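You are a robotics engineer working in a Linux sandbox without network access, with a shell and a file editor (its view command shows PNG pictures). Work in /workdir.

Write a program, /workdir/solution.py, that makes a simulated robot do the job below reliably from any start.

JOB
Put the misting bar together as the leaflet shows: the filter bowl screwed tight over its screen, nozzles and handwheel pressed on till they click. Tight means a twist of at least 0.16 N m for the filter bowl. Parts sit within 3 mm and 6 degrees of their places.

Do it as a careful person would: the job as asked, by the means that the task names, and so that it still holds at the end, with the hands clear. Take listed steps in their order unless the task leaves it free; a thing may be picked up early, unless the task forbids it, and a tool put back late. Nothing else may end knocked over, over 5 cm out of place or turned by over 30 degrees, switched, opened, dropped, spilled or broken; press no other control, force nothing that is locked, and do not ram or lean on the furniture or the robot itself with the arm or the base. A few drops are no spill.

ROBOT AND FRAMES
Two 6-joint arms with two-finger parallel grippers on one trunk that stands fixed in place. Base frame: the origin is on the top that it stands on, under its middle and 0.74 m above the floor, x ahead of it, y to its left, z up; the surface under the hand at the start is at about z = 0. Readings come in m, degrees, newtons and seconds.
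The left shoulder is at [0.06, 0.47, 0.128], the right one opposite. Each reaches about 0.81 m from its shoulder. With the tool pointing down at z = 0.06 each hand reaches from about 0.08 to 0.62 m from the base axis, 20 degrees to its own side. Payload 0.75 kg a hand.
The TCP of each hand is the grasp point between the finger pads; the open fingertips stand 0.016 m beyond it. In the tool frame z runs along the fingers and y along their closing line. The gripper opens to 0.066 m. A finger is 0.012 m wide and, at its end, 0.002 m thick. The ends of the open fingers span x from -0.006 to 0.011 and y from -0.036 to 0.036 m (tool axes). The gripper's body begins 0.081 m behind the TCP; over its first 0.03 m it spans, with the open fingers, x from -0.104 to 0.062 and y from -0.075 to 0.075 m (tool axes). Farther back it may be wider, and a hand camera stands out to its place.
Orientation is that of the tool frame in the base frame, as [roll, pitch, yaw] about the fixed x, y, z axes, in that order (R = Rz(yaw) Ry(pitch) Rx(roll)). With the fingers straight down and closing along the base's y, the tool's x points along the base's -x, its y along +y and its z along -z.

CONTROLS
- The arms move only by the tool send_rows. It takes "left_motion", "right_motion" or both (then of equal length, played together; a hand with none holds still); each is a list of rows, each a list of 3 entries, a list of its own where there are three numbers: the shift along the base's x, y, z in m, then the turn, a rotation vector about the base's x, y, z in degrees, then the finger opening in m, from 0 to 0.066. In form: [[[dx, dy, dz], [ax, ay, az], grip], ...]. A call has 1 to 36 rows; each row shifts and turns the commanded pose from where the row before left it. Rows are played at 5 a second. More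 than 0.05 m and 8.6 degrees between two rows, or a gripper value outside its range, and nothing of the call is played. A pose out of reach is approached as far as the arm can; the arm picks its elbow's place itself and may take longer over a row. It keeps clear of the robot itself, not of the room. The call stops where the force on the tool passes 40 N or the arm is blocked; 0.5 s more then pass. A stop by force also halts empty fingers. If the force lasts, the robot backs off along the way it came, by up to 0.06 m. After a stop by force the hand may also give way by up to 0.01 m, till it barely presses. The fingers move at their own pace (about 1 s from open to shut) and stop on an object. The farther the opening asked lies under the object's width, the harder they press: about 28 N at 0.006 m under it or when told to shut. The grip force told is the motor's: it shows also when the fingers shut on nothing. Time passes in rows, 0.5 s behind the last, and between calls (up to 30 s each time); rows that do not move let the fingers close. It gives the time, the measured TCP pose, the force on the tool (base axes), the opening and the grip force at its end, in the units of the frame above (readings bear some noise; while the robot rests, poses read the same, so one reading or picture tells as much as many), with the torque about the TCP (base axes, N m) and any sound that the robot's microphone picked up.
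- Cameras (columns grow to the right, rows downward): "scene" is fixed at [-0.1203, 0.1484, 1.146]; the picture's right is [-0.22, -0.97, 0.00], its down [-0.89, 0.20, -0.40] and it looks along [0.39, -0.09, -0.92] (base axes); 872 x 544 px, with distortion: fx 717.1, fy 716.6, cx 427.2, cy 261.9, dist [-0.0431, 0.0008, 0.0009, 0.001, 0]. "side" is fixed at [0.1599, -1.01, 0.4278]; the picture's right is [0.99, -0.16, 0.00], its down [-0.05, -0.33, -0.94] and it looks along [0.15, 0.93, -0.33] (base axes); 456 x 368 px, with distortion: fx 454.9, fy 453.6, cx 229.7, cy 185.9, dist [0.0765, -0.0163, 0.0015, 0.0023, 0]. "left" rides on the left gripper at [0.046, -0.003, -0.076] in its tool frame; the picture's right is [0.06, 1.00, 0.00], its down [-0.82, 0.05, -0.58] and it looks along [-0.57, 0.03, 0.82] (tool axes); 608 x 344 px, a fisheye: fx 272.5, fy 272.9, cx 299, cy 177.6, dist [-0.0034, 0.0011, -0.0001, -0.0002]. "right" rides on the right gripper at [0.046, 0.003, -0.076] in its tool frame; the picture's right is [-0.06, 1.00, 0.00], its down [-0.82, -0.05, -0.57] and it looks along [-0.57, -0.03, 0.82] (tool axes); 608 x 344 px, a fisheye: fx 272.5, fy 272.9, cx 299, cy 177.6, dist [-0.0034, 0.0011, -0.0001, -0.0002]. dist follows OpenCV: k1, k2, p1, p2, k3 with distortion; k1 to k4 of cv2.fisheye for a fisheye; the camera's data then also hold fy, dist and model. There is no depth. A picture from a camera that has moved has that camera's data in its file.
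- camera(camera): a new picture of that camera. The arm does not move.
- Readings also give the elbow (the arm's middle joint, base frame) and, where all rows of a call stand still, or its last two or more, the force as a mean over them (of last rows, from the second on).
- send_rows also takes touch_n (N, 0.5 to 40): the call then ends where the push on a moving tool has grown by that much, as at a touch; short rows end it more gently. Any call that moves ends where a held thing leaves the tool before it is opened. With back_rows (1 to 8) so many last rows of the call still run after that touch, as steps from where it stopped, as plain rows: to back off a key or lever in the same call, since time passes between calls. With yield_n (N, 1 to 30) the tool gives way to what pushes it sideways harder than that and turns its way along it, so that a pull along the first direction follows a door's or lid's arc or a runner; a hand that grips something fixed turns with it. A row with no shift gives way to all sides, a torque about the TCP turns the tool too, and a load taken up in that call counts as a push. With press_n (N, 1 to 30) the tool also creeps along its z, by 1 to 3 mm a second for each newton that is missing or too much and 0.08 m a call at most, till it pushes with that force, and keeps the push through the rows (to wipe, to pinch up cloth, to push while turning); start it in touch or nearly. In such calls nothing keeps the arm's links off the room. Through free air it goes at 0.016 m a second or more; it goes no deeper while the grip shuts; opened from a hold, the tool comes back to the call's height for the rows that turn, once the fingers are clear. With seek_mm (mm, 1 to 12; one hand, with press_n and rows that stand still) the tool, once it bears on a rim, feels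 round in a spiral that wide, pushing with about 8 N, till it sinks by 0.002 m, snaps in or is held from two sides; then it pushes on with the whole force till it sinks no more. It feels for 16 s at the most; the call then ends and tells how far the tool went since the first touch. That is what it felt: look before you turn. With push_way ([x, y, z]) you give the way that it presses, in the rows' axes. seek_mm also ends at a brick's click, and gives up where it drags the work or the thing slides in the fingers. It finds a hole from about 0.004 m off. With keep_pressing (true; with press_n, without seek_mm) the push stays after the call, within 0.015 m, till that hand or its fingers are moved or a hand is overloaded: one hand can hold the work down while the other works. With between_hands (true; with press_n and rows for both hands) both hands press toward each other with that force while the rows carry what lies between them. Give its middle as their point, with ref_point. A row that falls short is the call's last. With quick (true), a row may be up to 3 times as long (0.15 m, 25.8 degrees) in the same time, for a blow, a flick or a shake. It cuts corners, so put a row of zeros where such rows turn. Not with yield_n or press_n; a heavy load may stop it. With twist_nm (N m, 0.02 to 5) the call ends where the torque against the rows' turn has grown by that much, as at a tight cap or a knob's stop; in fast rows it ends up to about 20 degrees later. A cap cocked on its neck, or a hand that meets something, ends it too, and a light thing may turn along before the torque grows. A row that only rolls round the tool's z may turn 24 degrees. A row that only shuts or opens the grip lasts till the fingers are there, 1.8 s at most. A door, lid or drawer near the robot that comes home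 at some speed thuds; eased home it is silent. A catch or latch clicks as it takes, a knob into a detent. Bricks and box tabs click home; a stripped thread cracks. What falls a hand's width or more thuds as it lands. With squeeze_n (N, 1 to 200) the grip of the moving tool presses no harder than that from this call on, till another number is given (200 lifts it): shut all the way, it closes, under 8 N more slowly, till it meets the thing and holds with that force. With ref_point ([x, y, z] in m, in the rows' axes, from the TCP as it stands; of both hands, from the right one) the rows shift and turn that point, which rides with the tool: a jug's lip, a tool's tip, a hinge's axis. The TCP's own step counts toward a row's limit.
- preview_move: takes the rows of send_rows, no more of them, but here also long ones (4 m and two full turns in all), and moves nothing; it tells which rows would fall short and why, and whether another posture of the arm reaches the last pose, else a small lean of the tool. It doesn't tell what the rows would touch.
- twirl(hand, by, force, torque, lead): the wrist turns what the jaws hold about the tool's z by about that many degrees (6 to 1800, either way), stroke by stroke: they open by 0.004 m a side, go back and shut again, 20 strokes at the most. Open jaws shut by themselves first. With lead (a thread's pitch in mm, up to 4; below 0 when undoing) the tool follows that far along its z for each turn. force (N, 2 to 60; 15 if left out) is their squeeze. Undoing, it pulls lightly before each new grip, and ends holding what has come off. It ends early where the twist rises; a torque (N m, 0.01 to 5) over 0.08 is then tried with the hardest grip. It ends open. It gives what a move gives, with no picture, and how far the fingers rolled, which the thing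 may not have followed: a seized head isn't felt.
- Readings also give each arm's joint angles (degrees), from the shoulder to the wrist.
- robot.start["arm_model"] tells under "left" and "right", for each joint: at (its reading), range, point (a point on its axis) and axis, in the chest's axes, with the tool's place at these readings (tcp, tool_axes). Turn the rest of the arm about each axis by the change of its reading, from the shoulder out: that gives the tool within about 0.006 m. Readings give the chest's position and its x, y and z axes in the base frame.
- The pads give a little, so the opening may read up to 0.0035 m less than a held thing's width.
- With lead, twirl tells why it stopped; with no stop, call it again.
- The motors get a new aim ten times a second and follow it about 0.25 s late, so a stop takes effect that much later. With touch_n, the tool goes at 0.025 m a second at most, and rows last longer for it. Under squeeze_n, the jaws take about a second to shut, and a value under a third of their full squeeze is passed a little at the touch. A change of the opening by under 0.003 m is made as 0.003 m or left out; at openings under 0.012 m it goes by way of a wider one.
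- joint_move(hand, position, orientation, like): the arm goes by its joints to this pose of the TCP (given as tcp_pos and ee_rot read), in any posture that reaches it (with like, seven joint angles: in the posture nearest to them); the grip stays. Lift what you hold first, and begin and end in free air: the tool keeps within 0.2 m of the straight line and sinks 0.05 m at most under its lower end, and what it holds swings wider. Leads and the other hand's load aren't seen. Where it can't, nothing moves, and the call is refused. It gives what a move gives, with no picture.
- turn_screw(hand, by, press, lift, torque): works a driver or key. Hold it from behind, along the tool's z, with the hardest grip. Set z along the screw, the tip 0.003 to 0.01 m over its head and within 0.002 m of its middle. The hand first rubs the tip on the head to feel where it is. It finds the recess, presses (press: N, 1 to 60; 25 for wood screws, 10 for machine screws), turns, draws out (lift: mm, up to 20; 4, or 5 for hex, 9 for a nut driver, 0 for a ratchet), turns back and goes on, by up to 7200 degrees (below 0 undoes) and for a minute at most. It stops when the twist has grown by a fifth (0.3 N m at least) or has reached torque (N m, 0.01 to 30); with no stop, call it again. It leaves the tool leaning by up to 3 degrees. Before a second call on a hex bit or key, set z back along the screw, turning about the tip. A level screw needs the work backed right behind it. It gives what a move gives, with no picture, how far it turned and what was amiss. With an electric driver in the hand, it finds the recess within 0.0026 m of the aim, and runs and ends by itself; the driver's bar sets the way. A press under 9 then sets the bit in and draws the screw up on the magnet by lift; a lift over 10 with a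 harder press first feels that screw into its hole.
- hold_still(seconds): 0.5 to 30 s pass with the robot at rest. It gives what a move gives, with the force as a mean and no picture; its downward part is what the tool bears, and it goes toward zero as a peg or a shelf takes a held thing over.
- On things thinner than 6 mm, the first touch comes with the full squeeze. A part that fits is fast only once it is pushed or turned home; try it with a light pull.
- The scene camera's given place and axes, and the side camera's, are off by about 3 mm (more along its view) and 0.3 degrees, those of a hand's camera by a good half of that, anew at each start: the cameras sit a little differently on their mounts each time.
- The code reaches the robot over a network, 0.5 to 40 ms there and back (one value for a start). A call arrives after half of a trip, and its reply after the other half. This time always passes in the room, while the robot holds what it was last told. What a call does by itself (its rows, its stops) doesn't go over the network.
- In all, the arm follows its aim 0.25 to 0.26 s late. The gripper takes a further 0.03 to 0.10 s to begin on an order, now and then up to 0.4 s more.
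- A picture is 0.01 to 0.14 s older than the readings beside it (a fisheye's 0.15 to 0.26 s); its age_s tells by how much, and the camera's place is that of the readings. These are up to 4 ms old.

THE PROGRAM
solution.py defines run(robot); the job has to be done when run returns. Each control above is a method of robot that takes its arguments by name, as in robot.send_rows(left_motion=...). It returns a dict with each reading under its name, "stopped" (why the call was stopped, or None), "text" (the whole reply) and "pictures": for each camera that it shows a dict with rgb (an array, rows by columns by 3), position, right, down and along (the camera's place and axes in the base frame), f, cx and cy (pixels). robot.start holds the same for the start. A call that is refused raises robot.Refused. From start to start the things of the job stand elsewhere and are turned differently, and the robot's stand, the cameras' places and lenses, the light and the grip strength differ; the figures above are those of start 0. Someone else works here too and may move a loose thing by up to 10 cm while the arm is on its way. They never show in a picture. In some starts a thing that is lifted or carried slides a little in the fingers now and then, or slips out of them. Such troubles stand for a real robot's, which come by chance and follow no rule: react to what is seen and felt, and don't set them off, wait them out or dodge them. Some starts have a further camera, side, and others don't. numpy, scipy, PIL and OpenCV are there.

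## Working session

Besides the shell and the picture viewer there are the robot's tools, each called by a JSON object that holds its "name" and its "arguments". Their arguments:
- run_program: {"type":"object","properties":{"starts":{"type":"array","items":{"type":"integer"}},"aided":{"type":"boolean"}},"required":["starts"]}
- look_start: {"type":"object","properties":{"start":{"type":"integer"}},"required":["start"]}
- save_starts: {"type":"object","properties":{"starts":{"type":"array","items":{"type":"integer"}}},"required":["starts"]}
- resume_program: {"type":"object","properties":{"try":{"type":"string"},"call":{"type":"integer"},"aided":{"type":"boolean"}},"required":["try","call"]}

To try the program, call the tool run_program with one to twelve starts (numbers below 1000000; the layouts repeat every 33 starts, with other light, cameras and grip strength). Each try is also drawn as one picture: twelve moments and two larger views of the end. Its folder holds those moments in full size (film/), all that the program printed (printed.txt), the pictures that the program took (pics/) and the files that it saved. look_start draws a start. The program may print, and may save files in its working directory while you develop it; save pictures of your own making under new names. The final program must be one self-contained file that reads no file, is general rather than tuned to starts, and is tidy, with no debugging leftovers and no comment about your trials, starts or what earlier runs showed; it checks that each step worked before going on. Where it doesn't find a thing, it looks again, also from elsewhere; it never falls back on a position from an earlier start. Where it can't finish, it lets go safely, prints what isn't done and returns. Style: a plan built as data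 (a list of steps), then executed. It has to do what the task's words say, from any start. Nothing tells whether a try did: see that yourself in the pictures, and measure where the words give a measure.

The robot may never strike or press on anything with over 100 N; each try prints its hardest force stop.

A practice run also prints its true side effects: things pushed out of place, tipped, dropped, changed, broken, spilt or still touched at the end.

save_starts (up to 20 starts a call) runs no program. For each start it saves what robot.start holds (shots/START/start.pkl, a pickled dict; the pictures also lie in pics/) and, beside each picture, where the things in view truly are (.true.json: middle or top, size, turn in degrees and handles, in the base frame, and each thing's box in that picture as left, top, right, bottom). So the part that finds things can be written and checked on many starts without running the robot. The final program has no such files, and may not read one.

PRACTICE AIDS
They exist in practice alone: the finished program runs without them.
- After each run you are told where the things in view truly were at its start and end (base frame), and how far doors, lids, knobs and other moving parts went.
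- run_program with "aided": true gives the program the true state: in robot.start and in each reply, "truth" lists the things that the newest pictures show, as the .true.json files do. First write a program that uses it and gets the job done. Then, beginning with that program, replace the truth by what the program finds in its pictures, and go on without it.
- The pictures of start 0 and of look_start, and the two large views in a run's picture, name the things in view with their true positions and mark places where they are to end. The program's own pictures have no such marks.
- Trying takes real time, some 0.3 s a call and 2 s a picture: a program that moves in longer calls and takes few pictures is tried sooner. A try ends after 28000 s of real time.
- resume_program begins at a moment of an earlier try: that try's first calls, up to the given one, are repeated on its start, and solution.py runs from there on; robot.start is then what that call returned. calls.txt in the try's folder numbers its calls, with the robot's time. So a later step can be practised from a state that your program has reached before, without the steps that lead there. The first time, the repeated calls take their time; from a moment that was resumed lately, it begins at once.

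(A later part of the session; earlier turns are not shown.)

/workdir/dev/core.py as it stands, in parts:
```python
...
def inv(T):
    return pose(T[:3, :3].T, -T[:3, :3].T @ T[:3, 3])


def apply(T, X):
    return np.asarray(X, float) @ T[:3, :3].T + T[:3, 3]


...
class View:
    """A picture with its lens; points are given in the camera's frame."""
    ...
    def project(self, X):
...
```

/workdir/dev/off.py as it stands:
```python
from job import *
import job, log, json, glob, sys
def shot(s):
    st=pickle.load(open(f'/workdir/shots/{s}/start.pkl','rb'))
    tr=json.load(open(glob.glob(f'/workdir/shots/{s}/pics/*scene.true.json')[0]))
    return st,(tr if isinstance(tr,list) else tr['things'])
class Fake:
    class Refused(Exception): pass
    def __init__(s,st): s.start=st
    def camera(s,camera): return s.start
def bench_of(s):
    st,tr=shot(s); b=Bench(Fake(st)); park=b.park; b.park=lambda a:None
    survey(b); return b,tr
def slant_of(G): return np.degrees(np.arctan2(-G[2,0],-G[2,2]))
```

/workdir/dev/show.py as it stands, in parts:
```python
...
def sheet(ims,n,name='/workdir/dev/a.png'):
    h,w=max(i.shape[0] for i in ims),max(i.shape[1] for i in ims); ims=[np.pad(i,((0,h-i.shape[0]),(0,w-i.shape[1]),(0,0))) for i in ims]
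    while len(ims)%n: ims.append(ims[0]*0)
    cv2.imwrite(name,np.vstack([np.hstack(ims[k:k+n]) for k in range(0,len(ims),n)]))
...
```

{"name": "run_program", "arguments": {"starts": [3,34,37,52,38,40,41,65,59,45]}}

```text
start 3: the program ran to its end; ended at 838 s after 447 calls; force stops 0; side effects: none; picture: runs/022_start3/film.png
truly, at the start (base frame, m): misting pipe middle [0.247, 0.008, 0.04], turned -105.0 degrees; black riser middle [0.385, -0.237, 0.053], turned -90.0 degrees; black riser middle [0.385, -0.289, 0.053], turned -90.0 degrees; black riser middle [0.385, -0.341, 0.053], turned -90.0 degrees; black riser middle [0.385, -0.393, 0.053], turned -90.0 degrees; filter screen middle [0.362, 0.269, 0.037], turned -94.0 degrees; orange mist nozzle middle [0.565, -0.265, 0.01], turned 158.0 degrees; orange mist nozzle middle [0.477, -0.451, 0.01], turned -166.0 degrees; orange mist nozzle middle [0.308, -0.432, 0.012], turned -152.0 degrees; orange mist nozzle middle [0.163, -0.303, 0.01], turned 98.0 degrees; filter bowl middle [0.368, 0.364, 0.04], turned 176.0 degrees; red handwheel middle [0.19, 0.234, 0.014], turned 91.0 degrees; parts board middle [0.326, 0.336, 0.004], turned -94.0 degrees; parts board middle [0.34, -0.315, 0.012], turned -90.0 degrees; seed cloth middle [0.276, -0.501, 0.024], its own corners [[0.177, -0.481, 0.014], [0.251, -0.509, 0.001], [0.369, -0.518, 0.001], [0.269, -0.46, 0.038]], 14% lying open
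truly, at the end (base frame, m): misting pipe middle [0.247, 0.008, 0.04], turned -105.0 degrees; black riser middle [0.209, -0.131, 0.092], turned -53.0 degrees; black riser middle [0.222, -0.085, 0.092], turned -106.0 degrees; black riser middle [0.235, -0.038, 0.092], turned -105.0 degrees; black riser middle [0.247, 0.009, 0.092], turned -116.0 degrees; filter screen middle [0.263, 0.068, 0.085], turned -135.0 degrees; orange mist nozzle middle [0.235, -0.037, 0.143], turned 17.0 degrees; orange mist nozzle middle [0.247, 0.01, 0.142], turned -38.0 degrees; orange mist nozzle middle [0.209, -0.131, 0.142], turned -81.0 degrees; orange mist nozzle middle [0.221, -0.085, 0.142], turned -6.0 degrees; filter bowl middle [0.263, 0.068, 0.088], turned 123.0 degrees; red handwheel middle [0.28, 0.128, 0.08], turned 94.0 degrees; seed cloth middle [0.276, -0.501, 0.024], its own corners [[0.177, -0.481, 0.014], [0.251, -0.509, 0.001], [0.369, -0.518, 0.001], [0.269, -0.46, 0.038]], 14% lying open; parts board middle [0.326, 0.336, 0.004], turned -94.0 degrees; parts board middle [0.338, -0.316, 0.012], turned -90.0 degrees
The misting bar is put together.

start 34: the program ran to its end; ended at 1040 s after 522 calls; force stops 0; side effects: none; picture: runs/022_start34/film.png
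truly, at the start (base frame, m): misting pipe middle [0.279, -0.005, 0.04], turned -92.0 degrees; black riser middle [0.385, -0.237, 0.053], turned -90.0 degrees; black riser middle [0.385, -0.289, 0.053], turned -90.0 degrees; black riser middle [0.385, -0.341, 0.053], turned -90.0 degrees; black riser middle [0.385, -0.393, 0.053], turned -90.0 degrees; filter screen middle [0.36, 0.265, 0.037], turned -84.0 degrees; orange mist nozzle middle [0.453, -0.25, 0.013], turned -18.0 degrees; orange mist nozzle middle [0.243, -0.268, 0.018], turned -122.0 degrees; orange mist nozzle middle [0.404, -0.146, 0.01], turned 111.0 degrees; orange mist nozzle middle [0.213, -0.417, 0.01], turned -156.0 degrees; filter bowl middle [0.35, 0.36, 0.04], turned -174.0 degrees; red handwheel middle [0.238, 0.279, 0.022], turned -161.0 degrees; seed cloth middle [0.277, -0.5, 0.024], its own corners [[0.178, -0.481, 0.014], [0.252, -0.509, 0.001], [0.369, -0.518, 0.001], [0.269, -0.46, 0.038]], 14% lying open; parts board middle [0.34, -0.315, 0.012], turned -90.0 degrees; parts board middle [0.314, 0.326, 0.004], turned -84.0 degrees
truly, at the end (base frame, m): misting pipe middle [0.279, -0.005, 0.04], turned -92.0 degrees; black riser middle [0.276, -0.1, 0.092], turned -92.0 degrees; black riser middle [0.275, -0.148, 0.092], turned -32.0 degrees; black riser middle [0.278, -0.053, 0.092], turned -69.0 degrees; black riser middle [0.279, -0.004, 0.092], turned -100.0 degrees; filter screen middle [0.281, 0.057, 0.085], turned -116.0 degrees; orange mist nozzle middle [0.491, -0.214, 0.01], turned -141.0 degrees; orange mist nozzle middle [0.278, -0.053, 0.142], turned -173.0 degrees; orange mist nozzle middle [0.278, -0.003, 0.142], turned -2.0 degrees; orange mist nozzle middle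 [0.276, -0.099, 0.142], turned -48.0 degrees; filter bowl middle [0.281, 0.057, 0.088], turned 145.0 degrees; red handwheel middle [0.283, 0.119, 0.08], turned -176.0 degrees; seed cloth middle [0.277, -0.5, 0.024], its own corners [[0.178, -0.481, 0.014], [0.252, -0.509, 0.001], [0.369, -0.518, 0.001], [0.269, -0.46, 0.038]], 14% lying open; parts board middle [0.314, 0.326, 0.004], turned -84.0 degrees; parts board middle [0.338, -0.316, 0.012], turned -90.0 degrees
Stopped: the nozzle cannot be reached. Not done: press nozzle 4 on; check the finished bar; draw the hands back.

start 37: the program ran to its end; ended at 986 s after 504 calls; force stops 0; side effects: none; picture: runs/022_start37/film.png
truly, at the start (base frame, m): misting pipe middle [0.24, 0.01, 0.04], turned -82.0 degrees; black riser middle [0.41, -0.242, 0.053], turned -91.0 degrees; black riser middle [0.408, -0.294, 0.053], turned -91.0 degrees; black riser middle [0.407, -0.346, 0.053], turned -91.0 degrees; black riser middle [0.406, -0.398, 0.053], turned -91.0 degrees; filter screen middle [0.343, 0.267, 0.037], turned -97.0 degrees; orange mist nozzle middle [0.13, -0.344, 0.01], turned -112.0 degrees; orange mist nozzle middle [0.462, -0.318, 0.018], turned -1.0 degrees; orange mist nozzle middle [0.342, -0.075, 0.01], turned 131.0 degrees; orange mist nozzle middle [0.37, -0.174, 0.01], turned 34.0 degrees; filter bowl middle [0.354, 0.361, 0.04], turned 173.0 degrees; red handwheel middle [0.388, 0.43, 0.022], turned 159.0 degrees; seed cloth middle [0.277, -0.5, 0.024], its own corners [[0.178, -0.481, 0.014], [0.252, -0.509, 0.001], [0.369, -0.518, 0.001], [0.269, -0.46, 0.038]], 14% lying open; parts board middle [0.363, -0.319, 0.012], turned -91.0 degrees; parts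 board middle [0.311, 0.336, 0.004], turned -97.0 degrees
truly, at the end (base frame, m): misting pipe middle [0.24, 0.01, 0.04], turned -82.0 degrees; black riser middle [0.261, -0.133, 0.092], turned -53.0 degrees; black riser middle [0.247, -0.038, 0.092], turned -85.0 degrees; black riser middle [0.254, -0.084, 0.092], turned -13.0 degrees; black riser middle [0.239, 0.01, 0.092], turned -104.0 degrees; filter screen middle [0.231, 0.071, 0.085], turned -128.0 degrees; orange mist nozzle middle [0.247, -0.038, 0.142], turned -173.0 degrees; orange mist nozzle middle [0.239, 0.011, 0.142], turned -135.0 degrees; orange mist nozzle middle [0.261, -0.133, 0.142], turned 179.0 degrees; orange mist nozzle middle [0.255, -0.083, 0.142], turned -171.0 degrees; filter bowl middle [0.231, 0.071, 0.088], turned 110.0 degrees; red handwheel middle [0.222, 0.133, 0.08], turned 47.0 degrees; seed cloth middle [0.277, -0.5, 0.024], its own corners [[0.178, -0.481, 0.014], [0.252, -0.509, 0.001], [0.369, -0.518, 0.001], [0.269, -0.46, 0.038]], 14% lying open; parts board middle [0.363, -0.316, 0.012], turned -91.0 degrees; parts board middle [0.311, 0.336, 0.004], turned -97.0 degrees
The misting bar is put together.

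start 52: the program ran to its end; ended at 1363 s after 668 calls; force stops 0; side effects: none; picture: runs/022_start52/film.png
truly, at the start (base frame, m): misting pipe middle [0.291, 0.016, 0.04], turned -101.0 degrees; black riser middle [0.435, -0.237, 0.053], turned -90.0 degrees; black riser middle [0.435, -0.289, 0.053], turned -90.0 degrees; black riser middle [0.435, -0.341, 0.053], turned -90.0 degrees; black riser middle [0.435, -0.393, 0.053], turned -90.0 degrees; filter screen middle [0.418, 0.271, 0.037], turned -90.0 degrees; orange mist nozzle middle [0.555, -0.353, 0.01], turned -78.0 degrees; orange mist nozzle middle [0.495, -0.234, 0.012], turned 43.0 degrees; orange mist nozzle middle [0.433, -0.075, 0.01], turned 89.0 degrees; orange mist nozzle middle [0.519, -0.344, 0.01], turned -131.0 degrees; filter bowl middle [0.418, 0.366, 0.04], turned -180.0 degrees; red handwheel middle [0.37, 0.496, 0.014], turned -102.0 degrees; parts board middle [0.378, 0.336, 0.004], turned -90.0 degrees; parts board middle [0.39, -0.315, 0.012], turned -90.0 degrees; seed cloth middle [0.327, -0.5, 0.024], its own corners [[0.228, -0.481, 0.014], [0.302, -0.509, 0.001], [0.419, -0.518, 0.001], [0.319, -0.46, 0.038]], 14% lying open
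truly, at the end (base frame, m): misting pipe middle [0.291, 0.016, 0.04], turned -101.0 degrees; black riser middle [0.272, -0.078, 0.092], turned -102.0 degrees; black riser middle [0.263, -0.125, 0.092], turned -41.0 degrees; black riser middle [0.282, -0.03, 0.092], turned -102.0 degrees; black riser middle [0.291, 0.017, 0.092], turned 130.0 degrees; filter screen middle [0.303, 0.078, 0.085], turned -131.0 degrees; orange mist nozzle middle [0.291, 0.016, 0.142], turned 169.0 degrees; orange mist nozzle middle [0.263, -0.125, 0.142], turned -1.0 degrees; orange mist nozzle middle [0.272, -0.078, 0.142], turned 160.0 degrees; orange mist nozzle middle [0.281, -0.03, 0.142], turned 87.0 degrees; filter bowl middle [0.303, 0.078, 0.088], turned 124.0 degrees; red handwheel middle [0.315, 0.138, 0.08], turned 129.0 degrees; seed cloth middle [0.327, -0.5, 0.024], its own corners [[0.228, -0.481, 0.014], [0.302, -0.509, 0.001], [0.419, -0.518, 0.001], [0.319, -0.46, 0.038]], 14% lying open; parts board middle [0.378, 0.336, 0.004], turned -90.0 degrees; parts board middle [0.386, -0.316, 0.012], turned -90.0 degrees
The misting bar is put together.

start 38: the program ran to its end; ended at 914 s after 485 calls; force stops 0; side effects: none; picture: runs/022_start38/film.png
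truly, at the start (base frame, m): misting pipe middle [0.264, 0.008, 0.04], turned -89.0 degrees; black riser middle [0.385, -0.237, 0.053], turned -90.0 degrees; black riser middle [0.385, -0.289, 0.053], turned -90.0 degrees; black riser middle [0.385, -0.341, 0.053], turned -90.0 degrees; black riser middle [0.385, -0.393, 0.053], turned -90.0 degrees; filter screen middle [0.351, 0.269, 0.037], turned -90.0 degrees; orange mist nozzle middle [0.375, -0.12, 0.01], turned 169.0 degrees; orange mist nozzle middle [0.342, -0.421, 0.018], turned -172.0 degrees; orange mist nozzle middle [0.484, -0.239, 0.01], turned 47.0 degrees; orange mist nozzle middle [0.172, -0.229, 0.01], turned -151.0 degrees; filter bowl middle [0.351, 0.364, 0.04], turned 180.0 degrees; red handwheel middle [0.496, 0.295, 0.014], turned -31.0 degrees; leaflet middle [0.53, 0.005, 0.133], turned -90.0 degrees; parts board middle [0.34, -0.315, 0.012], turned -90.0 degrees; seed cloth middle [0.276, -0.501, 0.024], its own corners [[0.177, -0.481, 0.014], [0.251, -0.509, 0.001], [0.369, -0.518, 0.001], [0.269, -0.46, 0.038]], 14% lying open; parts board middle [0.311, 0.334, 0.004], turned -90.0 degrees
truly, at the end (base frame, m): misting pipe middle [0.264, 0.008, 0.04], turned -89.0 degrees; black riser middle [0.267, -0.136, 0.092], turned -38.0 degrees; black riser middle [0.267, -0.087, 0.092], turned -90.0 degrees; black riser middle [0.266, -0.04, 0.092], turned -90.0 degrees; black riser middle [0.264, 0.008, 0.092], turned -110.0 degrees; filter screen middle [0.263, 0.07, 0.085], turned -129.0 degrees; orange mist nozzle middle [0.266, -0.04, 0.142], turned -159.0 degrees; orange mist nozzle middle [0.267, -0.136, 0.142], turned -39.0 degrees; orange mist nozzle middle [0.264, 0.008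, 0.142], turned 20.0 degrees; orange mist nozzle middle [0.268, -0.087, 0.142], turned -23.0 degrees; filter bowl middle [0.263, 0.07, 0.088], turned 134.0 degrees; red handwheel middle [0.262, 0.132, 0.08], turned -140.0 degrees; seed cloth middle [0.276, -0.501, 0.024], its own corners [[0.177, -0.481, 0.014], [0.251, -0.509, 0.001], [0.369, -0.518, 0.001], [0.269, -0.46, 0.038]], 14% lying open; parts board middle [0.311, 0.334, 0.004], turned -90.0 degrees; parts board middle [0.337, -0.316, 0.012], turned -90.0 degrees
The misting bar is put together.

start 40: the program ran to its end; ended at 1489 s after 551 calls; force stops 0; side effects: none; picture: runs/022_start40/film.png
truly, at the start (base frame, m): misting pipe middle [0.257, 0.016, 0.04], turned -89.0 degrees; black riser middle [0.385, -0.237, 0.053], turned -90.0 degrees; black riser middle [0.385, -0.289, 0.053], turned -90.0 degrees; black riser middle [0.385, -0.341, 0.053], turned -90.0 degrees; black riser middle [0.385, -0.393, 0.053], turned -90.0 degrees; filter screen middle [0.372, 0.274, 0.037], turned -92.0 degrees; orange mist nozzle middle [0.509, -0.424, 0.01], turned -130.0 degrees; orange mist nozzle middle [0.355, -0.074, 0.01], turned 74.0 degrees; orange mist nozzle middle [0.537, -0.256, 0.01], turned 32.0 degrees; orange mist nozzle middle [0.133, -0.259, 0.01], turned -55.0 degrees; filter bowl middle [0.376, 0.369, 0.04], turned 178.0 degrees; red handwheel middle [0.35, 0.115, 0.014], turned -77.0 degrees; seed cloth middle [0.277, -0.5, 0.024], its own corners [[0.178, -0.481, 0.014], [0.252, -0.509, 0.001], [0.369, -0.518, 0.001], [0.269, -0.46, 0.038]], 14% lying open; parts board middle [0.34, -0.315, 0.012], turned -90.0 degrees; parts board middle [0.335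, 0.34, 0.004], turned -92.0 degrees
truly, at the end (base frame, m): misting pipe middle [0.257, 0.016, 0.04], turned -89.0 degrees; black riser middle [0.385, -0.237, 0.053], turned -90.0 degrees; black riser middle [0.385, -0.289, 0.053], turned -90.0 degrees; black riser middle [0.385, -0.341, 0.053], turned -90.0 degrees; black riser middle [0.385, -0.393, 0.053], turned -90.0 degrees; filter screen middle [0.257, 0.078, 0.085], turned -121.0 degrees; orange mist nozzle middle [0.509, -0.424, 0.01], turned -130.0 degrees; orange mist nozzle middle [0.355, -0.074, 0.01], turned 74.0 degrees; orange mist nozzle middle [0.537, -0.256, 0.01], turned 32.0 degrees; orange mist nozzle middle [0.133, -0.259, 0.01], turned -55.0 degrees; filter bowl middle [0.257, 0.078, 0.088], turned 44.0 degrees; red handwheel middle [0.256, 0.14, 0.08], turned -116.0 degrees; seed cloth middle [0.277, -0.5, 0.024], its own corners [[0.178, -0.481, 0.014], [0.252, -0.509, 0.001], [0.369, -0.518, 0.001], [0.269, -0.46, 0.038]], 14% lying open; parts board middle [0.335, 0.34, 0.004], turned -92.0 degrees; parts board middle [0.34, -0.315, 0.012], turned -90.0 degrees
Stopped: no loose riser is to be seen. Not done: push riser 1 into its socket; push riser 2 into its socket; push riser 3 into its socket; push riser 4 into its socket; press nozzle 1 on; press nozzle 2 on; press nozzle 3 on; press nozzle 4 on; check the finished bar; draw the hands back.

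start 41: the program ran to its end; ended at 955 s after 495 calls; force stops 0; side effects: none; picture: runs/022_start41/film.png
truly, at the start (base frame, m): misting pipe middle [0.311, 0.014, 0.04], turned -89.0 degrees; black riser middle [0.435, -0.237, 0.053], turned -90.0 degrees; black riser middle [0.435, -0.289, 0.053], turned -90.0 degrees; black riser middle [0.435, -0.341, 0.053], turned -90.0 degrees; black riser middle [0.435, -0.393, 0.053], turned -90.0 degrees; filter screen middle [0.43, 0.265, 0.037], turned -90.0 degrees; orange mist nozzle middle [0.531, -0.258, 0.01], turned -170.0 degrees; orange mist nozzle middle [0.297, -0.275, 0.018], turned 85.0 degrees; orange mist nozzle middle [0.334, -0.213, 0.018], turned 126.0 degrees; orange mist nozzle middle [0.583, -0.277, 0.01], turned -115.0 degrees; filter bowl middle [0.43, 0.36, 0.04], turned 180.0 degrees; red handwheel middle [0.418, 0.044, 0.014], turned 159.0 degrees; seed cloth middle [0.326, -0.501, 0.024], its own corners [[0.227, -0.481, 0.014], [0.301, -0.509, 0.001], [0.419, -0.518, 0.001], [0.319, -0.46, 0.038]], 14% lying open; parts board middle [0.39, -0.315, 0.012], turned -90.0 degrees; parts board middle [0.39, 0.33, 0.004], turned -90.0 degrees
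truly, at the end (base frame, m): misting pipe middle [0.311, 0.014, 0.04], turned -89.0 degrees; black riser middle [0.313, -0.129, 0.092], turned -38.0 degrees; black riser middle [0.312, -0.081, 0.092], turned -90.0 degrees; black riser middle [0.312, -0.033, 0.092], turned -90.0 degrees; black riser middle [0.311, 0.015, 0.092], turned -110.0 degrees; filter screen middle [0.31, 0.076, 0.085], turned -119.0 degrees; orange mist nozzle middle [0.311, 0.015, 0.142], turned -149.0 degrees; orange mist nozzle middle [0.312, -0.081, 0.142], turned 161.0 degrees; orange mist nozzle middle [0.313, -0.129, 0.142], turned -48.0 degrees; orange mist nozzle middle [0.312, -0.033, 0.142], turned 168.0 degrees; filter bowl middle [0.31, 0.077, 0.088], turned 148.0 degrees; red handwheel middle [0.309, 0.139, 0.08], turned 160.0 degrees; seed cloth middle [0.326, -0.501, 0.024], its own corners [[0.227, -0.481, 0.014], [0.301, -0.509, 0.001], [0.419, -0.518, 0.001], [0.319, -0.46, 0.038]], 14% lying open; parts board middle [0.39, 0.33, 0.004], turned -90.0 degrees; parts board middle [0.388, -0.316, 0.012], turned -90.0 degrees
The misting bar is put together.

start 65: the program ran to its end; ended at 858 s after 467 calls; force stops 0; side effects: none; picture: runs/022_start65/film.png
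truly, at the start (base frame, m): misting pipe middle [0.253, -0.007, 0.04], turned -90.0 degrees; black riser middle [0.385, -0.237, 0.053], turned -90.0 degrees; black riser middle [0.385, -0.289, 0.053], turned -90.0 degrees; black riser middle [0.385, -0.341, 0.053], turned -90.0 degrees; black riser middle [0.385, -0.393, 0.053], turned -90.0 degrees; filter screen middle [0.365, 0.273, 0.037], turned -88.0 degrees; orange mist nozzle middle [0.285, -0.298, 0.018], turned 19.0 degrees; orange mist nozzle middle [0.247, -0.443, 0.015], turned -120.0 degrees; orange mist nozzle middle [0.525, -0.258, 0.01], turned -31.0 degrees; orange mist nozzle middle [0.134, -0.337, 0.01], turned -109.0 degrees; filter bowl middle [0.362, 0.368, 0.04], turned -178.0 degrees; red handwheel middle [0.344, 0.175, 0.014], turned -114.0 degrees; seed cloth middle [0.276, -0.501, 0.024], its own corners [[0.177, -0.481, 0.014], [0.251, -0.509, 0.001], [0.369, -0.518, 0.001], [0.269, -0.46, 0.038]], 14% lying open; parts board middle [0.34, -0.315, 0.012], turned -90.0 degrees; parts board middle [0.323, 0.336, 0.004], turned -88.0 degrees
truly, at the end (base frame, m): misting pipe middle [0.253, -0.007, 0.04], turned -90.0 degrees; black riser middle [0.253, -0.055, 0.092], turned -90.0 degrees; black riser middle [0.254, -0.151, 0.092], turned -31.0 degrees; black riser middle [0.254, -0.103, 0.092], turned -90.0 degrees; black riser middle [0.253, -0.006, 0.092], turned -110.0 degrees; filter screen middle [0.252, 0.055, 0.085], turned -118.0 degrees; orange mist nozzle middle [0.253, -0.055, 0.142], turned -33.0 degrees; orange mist nozzle middle [0.254, -0.151, 0.142], turned -120.0 degrees; orange mist nozzle middle [0.253, -0.004, 0.142], turned -31.0 degrees; orange mist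 nozzle middle [0.254, -0.103, 0.142], turned -179.0 degrees; filter bowl middle [0.253, 0.055, 0.088], turned 146.0 degrees; red handwheel middle [0.252, 0.117, 0.08], turned -135.0 degrees; seed cloth middle [0.276, -0.5, 0.022], its own corners [[0.177, -0.479, 0.014], [0.251, -0.509, 0.001], [0.37, -0.522, 0.001], [0.268, -0.461, 0.017]], 14% lying open; parts board middle [0.323, 0.336, 0.004], turned -88.0 degrees; parts board middle [0.337, -0.317, 0.012], turned -90.0 degrees
The misting bar is put together.

start 59: the program ran to its end; ended at 881 s after 470 calls; force stops 0; side effects: none; picture: runs/022_start59/film.png
truly, at the start (base frame, m): misting pipe middle [0.252, 0.018, 0.04], turned -88.0 degrees; black riser middle [0.385, -0.237, 0.053], turned -90.0 degrees; black riser middle [0.385, -0.289, 0.053], turned -90.0 degrees; black riser middle [0.385, -0.341, 0.053], turned -90.0 degrees; black riser middle [0.385, -0.393, 0.053], turned -90.0 degrees; filter screen middle [0.374, 0.271, 0.037], turned -88.0 degrees; orange mist nozzle middle [0.336, -0.054, 0.01], turned -153.0 degrees; orange mist nozzle middle [0.548, -0.301, 0.01], turned 33.0 degrees; orange mist nozzle middle [0.508, -0.397, 0.01], turned -34.0 degrees; orange mist nozzle middle [0.151, -0.278, 0.01], turned 130.0 degrees; filter bowl middle [0.37, 0.366, 0.04], turned -178.0 degrees; red handwheel middle [0.52, 0.293, 0.014], turned 157.0 degrees; parts board middle [0.331, 0.335, 0.004], turned -88.0 degrees; parts board middle [0.34, -0.315, 0.012], turned -90.0 degrees; seed cloth middle [0.277, -0.5, 0.024], its own corners [[0.178, -0.481, 0.014], [0.252, -0.509, 0.001], [0.369, -0.518, 0.001], [0.269, -0.46, 0.038]], 14% lying open; parts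 board middle [0.548, 0.385, -0.156], turned -90.0 degrees
truly, at the end (base frame, m): misting pipe middle [0.252, 0.018, 0.04], turned -88.0 degrees; black riser middle [0.256, -0.126, 0.092], turned -38.0 degrees; black riser middle [0.255, -0.078, 0.092], turned -89.0 degrees; black riser middle [0.253, -0.029, 0.092], turned -89.0 degrees; black riser middle [0.251, 0.018, 0.092], turned -108.0 degrees; filter screen middle [0.25, 0.08, 0.085], turned -126.0 degrees; orange mist nozzle middle [0.254, -0.078, 0.142], turned -153.0 degrees; orange mist nozzle middle [0.255, -0.126, 0.142], turned -15.0 degrees; orange mist nozzle middle [0.253, -0.03, 0.142], turned -16.0 degrees; orange mist nozzle middle [0.251, 0.018, 0.142], turned -18.0 degrees; filter bowl middle [0.25, 0.08, 0.088], turned 135.0 degrees; red handwheel middle [0.248, 0.142, 0.08], turned 39.0 degrees; seed cloth middle [0.277, -0.5, 0.024], its own corners [[0.178, -0.481, 0.014], [0.252, -0.509, 0.001], [0.369, -0.518, 0.001], [0.269, -0.46, 0.038]], 14% lying open; parts board middle [0.331, 0.335, 0.004], turned -88.0 degrees; parts board middle [0.339, -0.315, 0.012], turned -90.0 degrees
The misting bar is put together.

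start 45: the program ran to its end; ended at 1705 s after 690 calls; force stops 1, the hardest at 40 N; side effects: none; picture: runs/022_start45/film.png
truly, at the start (base frame, m): misting pipe middle [0.231, 0.002, 0.04], turned -93.0 degrees; black riser middle [0.402, -0.246, 0.053], turned -91.0 degrees; black riser middle [0.401, -0.298, 0.053], turned -91.0 degrees; black riser middle [0.4, -0.35, 0.053], turned -91.0 degrees; black riser middle [0.399, -0.402, 0.053], turned -91.0 degrees; filter screen middle [0.38, 0.265, 0.037], turned -90.0 degrees; orange mist nozzle middle [0.37, -0.164, 0.01], turned 107.0 degrees; orange mist nozzle middle [0.223, -0.26, 0.01], turned 97.0 degrees; orange mist nozzle middle [0.294, -0.303, 0.018], turned 44.0 degrees; orange mist nozzle middle [0.438, -0.305, 0.018], turned 17.0 degrees; filter bowl middle [0.38, 0.36, 0.04], turned 180.0 degrees; red handwheel middle [0.529, 0.252, 0.014], turned 95.0 degrees; leaflet middle [0.53, 0.005, 0.133], turned -90.0 degrees; parts board middle [0.356, -0.323, 0.012], turned -91.0 degrees; seed cloth middle [0.276, -0.501, 0.024], its own corners [[0.177, -0.481, 0.014], [0.251, -0.509, 0.001], [0.369, -0.518, 0.001], [0.269, -0.46, 0.038]], 14% lying open; parts board middle [0.34, 0.33, 0.004], turned -90.0 degrees
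truly, at the end (base frame, m): misting pipe middle [0.231, 0.002, 0.04], turned -93.0 degrees; black riser middle [0.226, -0.094, 0.092], turned -62.0 degrees; black riser middle [0.076, -0.155, 0.009], turned -28.0 degrees; black riser middle [0.224, -0.142, 0.092], turned -104.0 degrees; black riser middle [0.232, 0.003, 0.092], turned -104.0 degrees; filter screen middle [0.234, 0.064, 0.086], turned -122.0 degrees; orange mist nozzle middle [0.052, -0.203, 0.016], turned 62.0 degrees; orange mist nozzle middle [0.232, 0.004, 0.142], turned -23.0 degrees; orange mist nozzle middle [0.292, -0.302, 0.018], turned 134.0 degrees; orange mist nozzle middle [0.437, -0.304, 0.018], turned 107.0 degrees; filter bowl middle [0.234, 0.064, 0.088], turned 127.0 degrees; red handwheel middle [0.238, 0.126, 0.08], turned 1.0 degrees; seed cloth middle [0.276, -0.501, 0.024], its own corners [[0.177, -0.481, 0.014], [0.251, -0.509, 0.001], [0.369, -0.518, 0.001], [0.269, -0.46, 0.038]], 14% lying open; parts board middle [0.34, 0.33, 0.004], turned -90.0 degrees; parts board middle [0.355, -0.324, 0.012], turned -91.0 degrees
Stopped: the riser is not where it was. Not done: press nozzle 2 on; press nozzle 3 on; press nozzle 4 on; check the finished bar; draw the hands back.
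```

```bash
cd /workdir/dev; grep -c . ../runs/022_*/out.txt; grep -h "TROUBLE\|SLID\|LOST\|short\|END" ../runs/022_start{3,37,52,38,41,65,59,34}/out.txt | cut -c1-200; echo; sed -n '/nozzle 1 on 0/,$p' ../runs/022_start45/out.txt | grep -v "pipe \(left\|right\|scene\)" | cut -c1-170 | head -120
```

```text
../runs/022_start3/out.txt:331
../runs/022_start34/out.txt:425
../runs/022_start37/out.txt:380
../runs/022_start38/out.txt:357
../runs/022_start40/out.txt:418
../runs/022_start41/out.txt:366
../runs/022_start45/out.txt:594
../runs/022_start52/out.txt:511
../runs/022_start59/out.txt:340
../runs/022_start65/out.txt:349
 111     held 415 0.66 0.87 [-0.15 -0.49 -0.01] SLID #17
 838 END real 931 s
 186 TROUBLE the filter screen is not home on its seat
 226 TROUBLE the filter screen is not home on its seat
 985 END real 1078 s
 147     held 449 0.49 0.77 [-3.97  0.02 -1.07] SLID #20
 550     held 213 0.33 0.57 [ 0.77  1.49 -4.66] SLID #58
 600 TROUBLE riser 1 is not home on its seat
 657 TROUBLE riser 1 is not home on its seat
 715 TROUBLE riser 1 is not home on its seat
 768 TROUBLE riser 1 is not home on its seat
 825 TROUBLE riser 1 is not home on its seat
 880 TROUBLE riser 1 is not home on its seat
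1362 END real 1399 s
 832 TROUBLE the nozzle is not where it was
 853 TROUBLE the nozzle is not where it was
 914 END real 1001 s
 427     held 232 0.44 0.6 [-1.83 -0.29  0.96] SLID #46
 473 TROUBLE riser 1 is not home on its seat
 954 END real 1030 s
 857 END real 965 s
 655 TROUBLE there is no free way for the left arm
 880 END real 949 s
  92 TROUBLE the handwheel is not where it was
 229 TROUBLE the filter screen is not home on its seat
 747 TROUBLE the nozzle cannot be reached
 769     right hand out of reach, approached as far as the arm can: row 1 (row 1: the arm would meet the robot's body; short by 0.004 m and 0.0 degrees)
 771 TROUBLE the fingers did not get round the nozzle as they should
 847 TROUBLE the nozzle cannot be reached
 935 TROUBLE the nozzle cannot be reached
 949 TROUBLE the nozzle cannot be reached
 963 TROUBLE the nozzle cannot be reached
 978 TROUBLE the nozzle cannot be reached
 991 TROUBLE the nozzle cannot be reached
1004 TROUBLE the nozzle cannot be reached
1020 TROUBLE the nozzle cannot be reached
1034 TROUBLE the nozzle cannot be reached
1040 END real 1097 s

 673 STEP press nozzle 1 on 0 (real 741 s)
 676   stock right #83
 676       nozzle [ 220.5 -257.5   10. ] tilt 88 head 97 sc 0.91
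 676       nozzle [ 289.5 -299.7   17.8] tilt 90 head 44 sc 0.68
 676   grasp nozzle [ 220.5 -257.5   10. ] tilt 88 head 97 sc 0.91 right 1.86 slant -75 38.0
 687     pre nozzle [ 219.8 -256.7   10.7] tilt 87 head 97 sc 0.91 0.89 [-0.76  0.71  0.78] #84
 692     at grasp miss [ 0.04 -1.31  0.14] F [-0.22  0.51  1.04] open 38.0 0.1
 693     shut miss [ 0.37 -1.22 -0.18] F [-0.3   0.42  1.08] open 19.0 33.1
 693     ref 0.88 [ 0.02 -0.89  0.28 -0.48  0.08  0.31] #85
 695   seating right 1.51
 706     held 377 0.85 0.87 [-0.34 -0.25  0.65]  #86
 710     lined up miss [0.22 0.02 0.62] F [0.36 0.55 0.69] open 19.0 33.2
 711       push 0 h 7.81 side [-0.11  0.13] [0.2 0.3 1.1] open 19.0
 713       push 0 h 5.99 side [-0.17  0.61] [1.4 1.3 3.5] open 19.0
 714       push 0 h 5.93 side [-0.17  0.74] [ 0.8 -0.3  5.7] open 19.0
 715       push 7.0 h 4.85 side [0.5  0.96] [1.9 0.6 9.3] open 19.0
 716       push 14.0 h 4.16 side [0.61 0.86] [-2.  -2.4 12. ] open 19.0
 718     heard: snap
 718       push 21.0 h -0.9 side [1.21 1.16] [-1.1 -1.  16.8] open 19.0
 724     seat nozzle 1 0.6 [ 1.07  0.39 -0.   -1.4   0.64 -0.95] #89
 724 STEP press nozzle 2 on 0 (real 799 s)
 733   stock right #90
 733       nozzle [ 367.2 -162.6    9.6] tilt 90 head 107 sc 0.87
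 733   grasp nozzle [ 367.2 -162.6    9.6] tilt 90 head 107 sc 0.87 right 1.38 slant -45 38.0
 743     pre nozzle [ 365.6 -161.5    9.4] tilt 89 head 107 sc 0.87 0.87 [-1.55  1.09 -0.28] #91
 748     at grasp miss [-1.09  0.59 -0.34] F [ 1.11  2.78 -0.79] open 38.0 0.1
 749     shut miss [-0.42 -0.16 -0.61] F [ 0.82  1.86 -0.27] open 19.0 33.4
 749     ref 0.72 [ 0.2   8.41  0.86  1.59 -0.08  1.94] #92
 751   seating right 0.9
 760     held 235 0.93 0.94 [ 0.08  0.06 -0.16]  #93
 764     lined up miss [-0.33  0.09 -0.19] F [ 0.28 -0.18  1.23] open 19.0 33.1
 766       push 0 h 11.32 side [-1.09  1.5 ] [-0.7 -0.7  4.7] open 19.0
 767       push 0 h 11.32 side [-1.09  1.5 ] [-0.5 -0.5  4.2] open 19.0
 768       push 7.0 h 11.1 side [-1.51  1.08] [-0.4 -1.4  7.6] open 19.0
 769       push 14.0 h 10.97 side [-1.64  1.71] [-0.7  0.  12.8] open 19.0
 771       push 21.0 h 2.74 side [0.18 0.75] [-0.1 -0.3 14.7] open 18.6
 772       push 21.0 h -0.23 side [0.39 0.86] [ 1.6 -1.2 20.2] open 18.6
 774       push 26.0 h -4.85 side [0.37 1.26] [ 1.3  0.9 21.7] open 18.6
 776     held 235 0.04 0.65 [  5.97 -13.19  -4.01] SLID #95
 777     lift 3 miss [-0.65  0.12  1.  ] F [ 1.12  0.62 -1.55] open 18.6 33.1
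 778     lift 6 miss [-0.77  0.11  0.79] F [ 0.61  0.03 -0.98] open 18.6 33.5
 779     lift 9 miss [-1.04 -0.26  0.29] F [ 0.44  1.28 -1.65] open 18.6 33.1
 781     lift 12 miss [-0.74  0.14 -0.12] F [ 0.22  0.17 -1.4 ] open 18.6 33.5
 782   set down nozzle [  60. -160.   15.] tilt 0 head 0 sc 1.00
 791     held 235 -0.09 0.18 [11.59 -5.95 -0.27] LOST #96
 794 TROUBLE stopped in row 3 (right hand): the force on the tool passed its limit at 40 N (the readings are from after the stop); the commanded pose is now the measured 
 794 STEP press nozzle 2 on 1 (real 894 s)
 802   stock scene #98
 802       nozzle [ 432.1 -299.3   19.6] tilt 81 head 27 sc 0.63
 802       nozzle [ 289.9 -298.8   17.9] tilt 90 head 44 sc 0.58
 802   seating right 1.33
 802   set down nozzle [  80. -140.   15.] tilt 0 head 0 sc 1.00
 813     held 235 -0.03 0.33 [11.3  -6.2   3.76] LOST #99
 835   stock right #100
 835 TROUBLE the nozzle is not where it was
 835 STEP press nozzle 2 on 2 (real 937 s)
 842   stock scene #102
 842       nozzle [ 432.  -299.2   19.6] tilt 81 head 26 sc 0.62
 842       nozzle [ 290.3 -298.7   17.9] tilt 90 head 43 sc 0.58
 848     seat nozzle 2 0.23 [-0.59  0.2  -0.    0.51  2.46  6.39] #104
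 848     seat nozzle 2 0.24 [-0.47  0.25  0.    0.65  2.37  7.5 ] #105
 853     seat nozzle 2 0.16 [-0.52 -0.15 -0.   -0.11  0.37  0.64] #108
 853     seat nozzle 2 0.22 [-0.91 -0.26  0.   -0.06  0.44  5.37] #109
 860     seat nozzle 2 0.01 [ 0.09 -0.04 -0.   -0.03 -0.06  0.  ] #111
 860     seat nozzle 2 0.01 [-0.28 -0.17 -0.   -0.06  0.1  11.72] #112
 860     seat riser 2 0.01 [-0.06  0.43  0.    0.15  0.05 -0.47] #114
 860     seat riser 2 0.04 [-0.51  0.5  -0.    0.08  0.11 24.95] #115
 864     seat riser 2 0.12 [  1.46  -0.31  -0.01  -0.14  -0.8  -12.18] #117
 864     seat riser 2 0.12 [-0.79  0.57  0.    0.16  0.05  0.57] #118
 869     seat riser 2 0.13 [ 0.7   0.38  0.    0.02 -0.02 -0.76] #120
 869     seat riser 2 0.13 [ 0.42  0.59 -0.    0.17 -0.04 -0.19] #121
 877     seat riser 2 0.11 [-0.29  0.45 -0.    0.19  0.02  0.68] #123
 877     seat riser 2 0.11 [ 0.06  0.66 -0.    0.23 -0.01  1.13] #124
 884   stock scene #126
 884       nozzle [ 431.8 -299.8   19.6] tilt 81 head 26 sc 0.64
 884       nozzle [ 289.5 -299.    17.9] tilt 90 head 45 sc 0.57
 895   stock left #127
 904   stock right #128
 914   stock left #129
 921   stock left #130
 928   stock right #131
 939   stock left #132
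 943   stock left #133
 957   stock right #134
 969   stock left #135
 979   stock right #136
 979       riser [ 273.7 -148.9   15.5] tilt 79 head 88 sc 0.57
 979       nozzle [ 434.3 -302.6   18. ] tilt 77 head 23 sc 0.70
 988   stock right #137
 988 TROUBLE the riser is not where it was
 988 STEP press nozzle 2 on 3 (real 1067 s)
 997   stock scene #139
 997       nozzle [ 434.4 -300.2   16.3] tilt 92 head 20 sc 0.63
 997       nozzle [ 289.4 -299.1   17.9] tilt 90 head 45 sc 0.58
1009     seat nozzle 2 0.25 [-0.38  0.02 -0.    0.49  2.4   6.57] #141
1009     seat nozzle 2 0.25 [-0.51  0.22  0.    0.67  2.31  7.64] #142
1013     seat nozzle 2 0.16 [-0.82 -0.18 -0.   -0.07  0.34  0.01] #144
1013     seat nozzle 2 0.24 [-1.11 -0.4   0.   -0.14  0.47  7.36] #145
1020     seat nozzle 2 0.01 [ 0.03  0.07  0.    0.05 -0.02  0.13] #147
1020     seat nozzle 2 0.01 [-0.32 -0.16 -0.   -0.06  0.12 12.3 ] #148
1020     seat riser 2 0.01 [ 0.38 -0.46 -0.   -0.17 -0.12 -0.34] #150
1020     seat riser 2 0.04 [-0.4  -0.19 -0.    0.01 -0.01 25.67] #151
1025     seat riser 2 0.17 [  0.16   0.82  -0.     0.34  -0.06 -30.05] #153
1025     seat riser 2 0.04 [-1.69  0.74 -0.    0.07  0.38 16.65] #154
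1029     seat riser 2 0.14 [ 0.65  0.46  0.   -0.02  0.03 -0.87] #156
1029     seat riser 2 0.14 [ 0.5   0.7   0.    0.1   0.07 -0.4 ] #157
1037     seat riser 2 0.12 [-0.29  0.4  -0.    0.02 -0.1  -0.06] #159
1037     seat riser 2 0.12 [ 0.05  0.28  0.    0.06 -0.2   0.66] #160
1044   stock scene #162
1044       nozzle [ 431.6 -299.8   19.4] tilt 81 head 26 sc 0.64
1044       nozzle [ 289.1 -299.2   17.9] tilt 90 head 45 sc 0.59
1054   stock left #163
1063   stock right #164
1073   stock left #165
1080   stock left #166
1087   stock right #167
1098   stock left #168
1103   stock left #169
1116   stock right #170
1128   stock left #171
```

```bash
cd /workdir/dev && sed -n '1,40p' ../runs/022_start40/out.txt | cut -c1-150;  sed -n '/riser 1 into its socket 0/,$p' ../runs/022_start40/out.txt | cut -c1-150 | head -30
```

```text
   0 STEP look over the table 0 (real 0 s)
   7     pipe scene 0.84 264 [-0.01 -0.04 -0.01  0.1   0.25 -0.68] #0
   7   stock scene #1
   7       dwheel [353.4 113.5  13.5] tilt 0 head 103 sc 0.94
   7       screen [375.7 272.2  37. ] tilt 0 head 75 sc 0.80
   7       r bowl [379.2 367.2  39.5] tilt 0 head -179 sc 0.80
   7       nozzle [ 136.5 -253.1    9.9] tilt 90 head 32 sc 0.83
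   7       nozzle [ 513.5 -427.6    9.9] tilt 90 head -129 sc 0.82
   7       nozzle [ 540.7 -259.1    9.9] tilt 90 head 30 sc 0.81
   7       nozzle [358.2 -76.7   9.9] tilt 91 head 75 sc 0.80
   7 STEP learn the left arm's errors 0 (real 20 s)
  19     pipe left 0.81 331 [ 0.39 -1.29 -1.6   7.11 -5.    1.29] #2
  23     pipe left 0.8 479 [ 0.    0.05  0.06 -0.29 -0.19  0.33] #3
  27     pipe left 0.82 304 [ 0.31  0.04 -0.    0.77 -0.17  1.13] #4
  32     pipe left 0.81 376 [ 0.11 -0.14  0.04  0.18  0.51  0.55] #5
  37     pipe left 0.81 284 [-0.02  0.1  -0.04 -0.21 -1.11 -0.84] #6
  37   offsets left [-0.18  0.05 -0.06 -0.03  1.35  1.52] 5
  37 STEP learn the right arm's errors 0 (real 46 s)
  47     pipe right 0.8 339 [ 0.05  1.33  1.04 -8.17 -1.39  2.11] #7
  51     pipe right 0.77 487 [ 0.02  0.23  0.2  -1.36 -0.53  1.36] #8
  55     pipe right 0.71 390 [ 0.15  0.03  0.08 -1.55 -0.48  1.08] #9
  60     pipe right 0.78 377 [-0.05  0.07 -0.12 -0.15  0.01  0.08] #10
  64     pipe right 0.85 229 [-0.07 -0.03 -0.08  0.65  0.04 -0.7 ] #11
  64   offsets right [-0.11 -0.04  0.24 -0.14  1.12  0.96] 5
  64 STEP find the parts 0 (real 69 s)
  68     pipe scene 0.85 257 [-0.02 -0.02 -0.01  0.12  0.34 -0.3 ] #12
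  68   stock scene #13
  68       dwheel [345.9 114.5  13.5] tilt 0 head 90 sc 0.92
  68       screen [368.2 273.   37. ] tilt 0 head 70 sc 0.78
  68       r bowl [371.9 368.   39.5] tilt 0 head 178 sc 0.80
  68       nozzle [ 505.2 -425.7    9.9] tilt 90 head -129 sc 0.82
  68       nozzle [ 532.4 -258.     9.9] tilt 89 head 36 sc 0.82
  68       nozzle [ 128.3 -260.3    9.9] tilt 90 head -58 sc 0.81
  68       nozzle [350.6 -75.5   9.9] tilt 91 head 75 sc 0.80
  68 STEP press the handwheel on 0 (real 76 s)
  79   stock left #14
  79       dwheel [346. 115.  14.] tilt 0 head -95 sc 0.94
  79   grasp dwheel [346. 115.  14.] tilt 0 head -95 sc 0.94 left 0.27 slant -0 57.0
  89     pre dwheel [345.3 114.9  14.3] tilt 0 head -139 sc 0.94 0.68 [-0.65 -0.12  0.34] #15
  93     at grasp miss [ 0.41  0.13 -0.35] F [0.63 0.25 0.74] open 56.9 0.1
 454 STEP push riser 1 into its socket 0 (real 485 s)
 460     pipe scene 0.8 268 [ 0.01 -0.   -0.03  0.16  0.02  0.01] #59
 460   stock scene #60
 460       nozzle [ 128.  -260.1    9.9] tilt 90 head -57 sc 0.83
 460       nozzle [ 505.1 -425.4    9.9] tilt 90 head -129 sc 0.83
 460       nozzle [ 532.2 -257.5    9.9] tilt 89 head 36 sc 0.82
 460       nozzle [350.1 -75.    9.9] tilt 91 head 75 sc 0.80
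 469   stock left #61
 478   stock right #62
 484   stock right #63
 484       nozzle [ 532.2 -257.1    9.7] tilt 90 head 32 sc 0.91
 491   stock right #64
 503   stock left #65
 510   stock right #66
 519   stock left #67
 519       nozzle [350.3 -75.1   9.8] tilt 89 head 74 sc 0.92
 523   stock left #68
 535   stock right #69
 544   stock left #70
 550   stock left #71
 559   stock right #72
 559       nozzle [ 504.8 -426.     9.9] tilt 90 head -130 sc 0.79
 571   stock left #73
 581   stock left #74
 586   stock left #75
 586 TROUBLE no loose riser is to be seen
 586 STEP push riser 1 into its socket 1 (real 613 s)
 589     pipe scene 0.8 268 [ 0.   -0.   -0.01  0.12  0.02  0.01] #76
 589   stock scene #77
 589       nozzle [ 505.2 -425.3    9.9] tilt 90 head -129 sc 0.83
```

```bash
cd /workdir/dev && export OMP_NUM_THREADS=1 OPENBLAS_NUM_THREADS=1; python3 show.py 022_start40 60,62,64,72
```

```text
(no output)
```

View /workdir/dev/a.png

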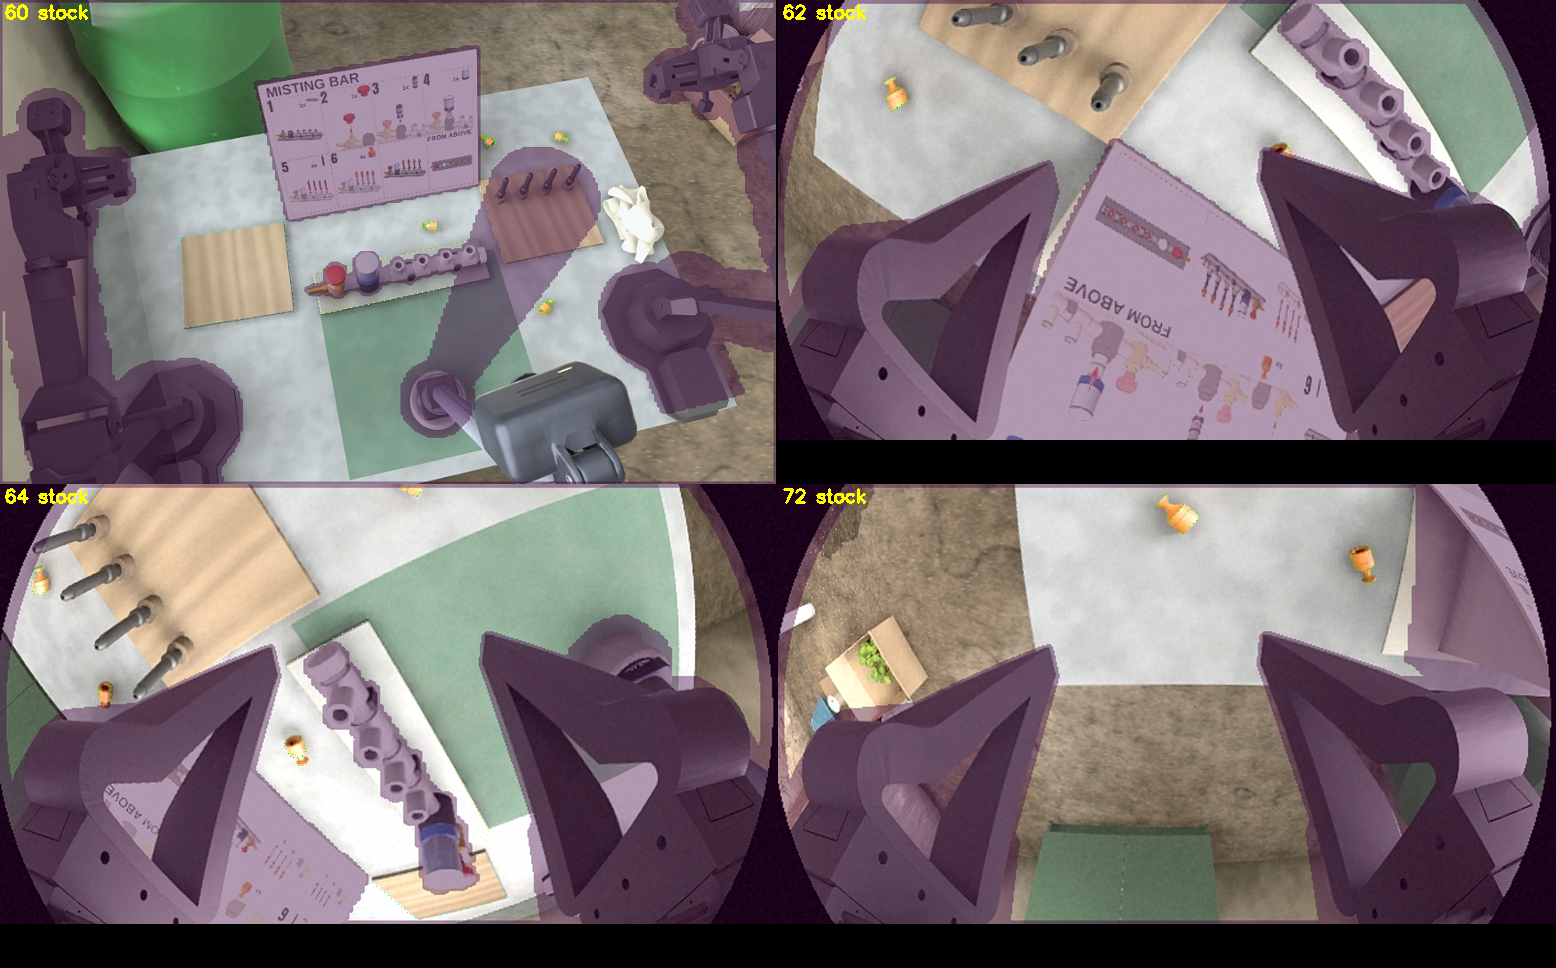

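```bash
cd /workdir/dev && export OMP_NUM_THREADS=1 OPENBLAS_NUM_THREADS=1; cat > q.py <<'EOF'
from show import *
from off import shot
ims=[]
for s in (1,7,12,20,26,5):
    st,_=shot(s); v=View(st['pictures']['scene']); im=v.rgb[:,:,::-1].copy(); B=inv(v.given)
    for d,c in (([0,0,1],(0,0,255)),([-.2,0,1],(0,255,0)),([-.4,0,1],(255,0,0))):
        for z in np.arange(0,1,.1): cv2.circle(im,tuple(v.project(apply(B,np.array(d)*z)).astype(int)),2,c,-1)
    print(s,v.given[:3,3]); ims.append(cv2.resize(im,None,fx=.6,fy=.6,interpolation=cv2.INTER_AREA))
sheet(ims,3)
EOF
python3 q.py
```

```text
1 [0.27 0.14 1.12]
7 [0.11 0.08 1.19]
12 [0.17 0.09 1.11]
20 [0.38 0.17 1.12]
26 [-0.08  0.11  1.13]
5 [-0.01 -0.01  1.1 ]
```

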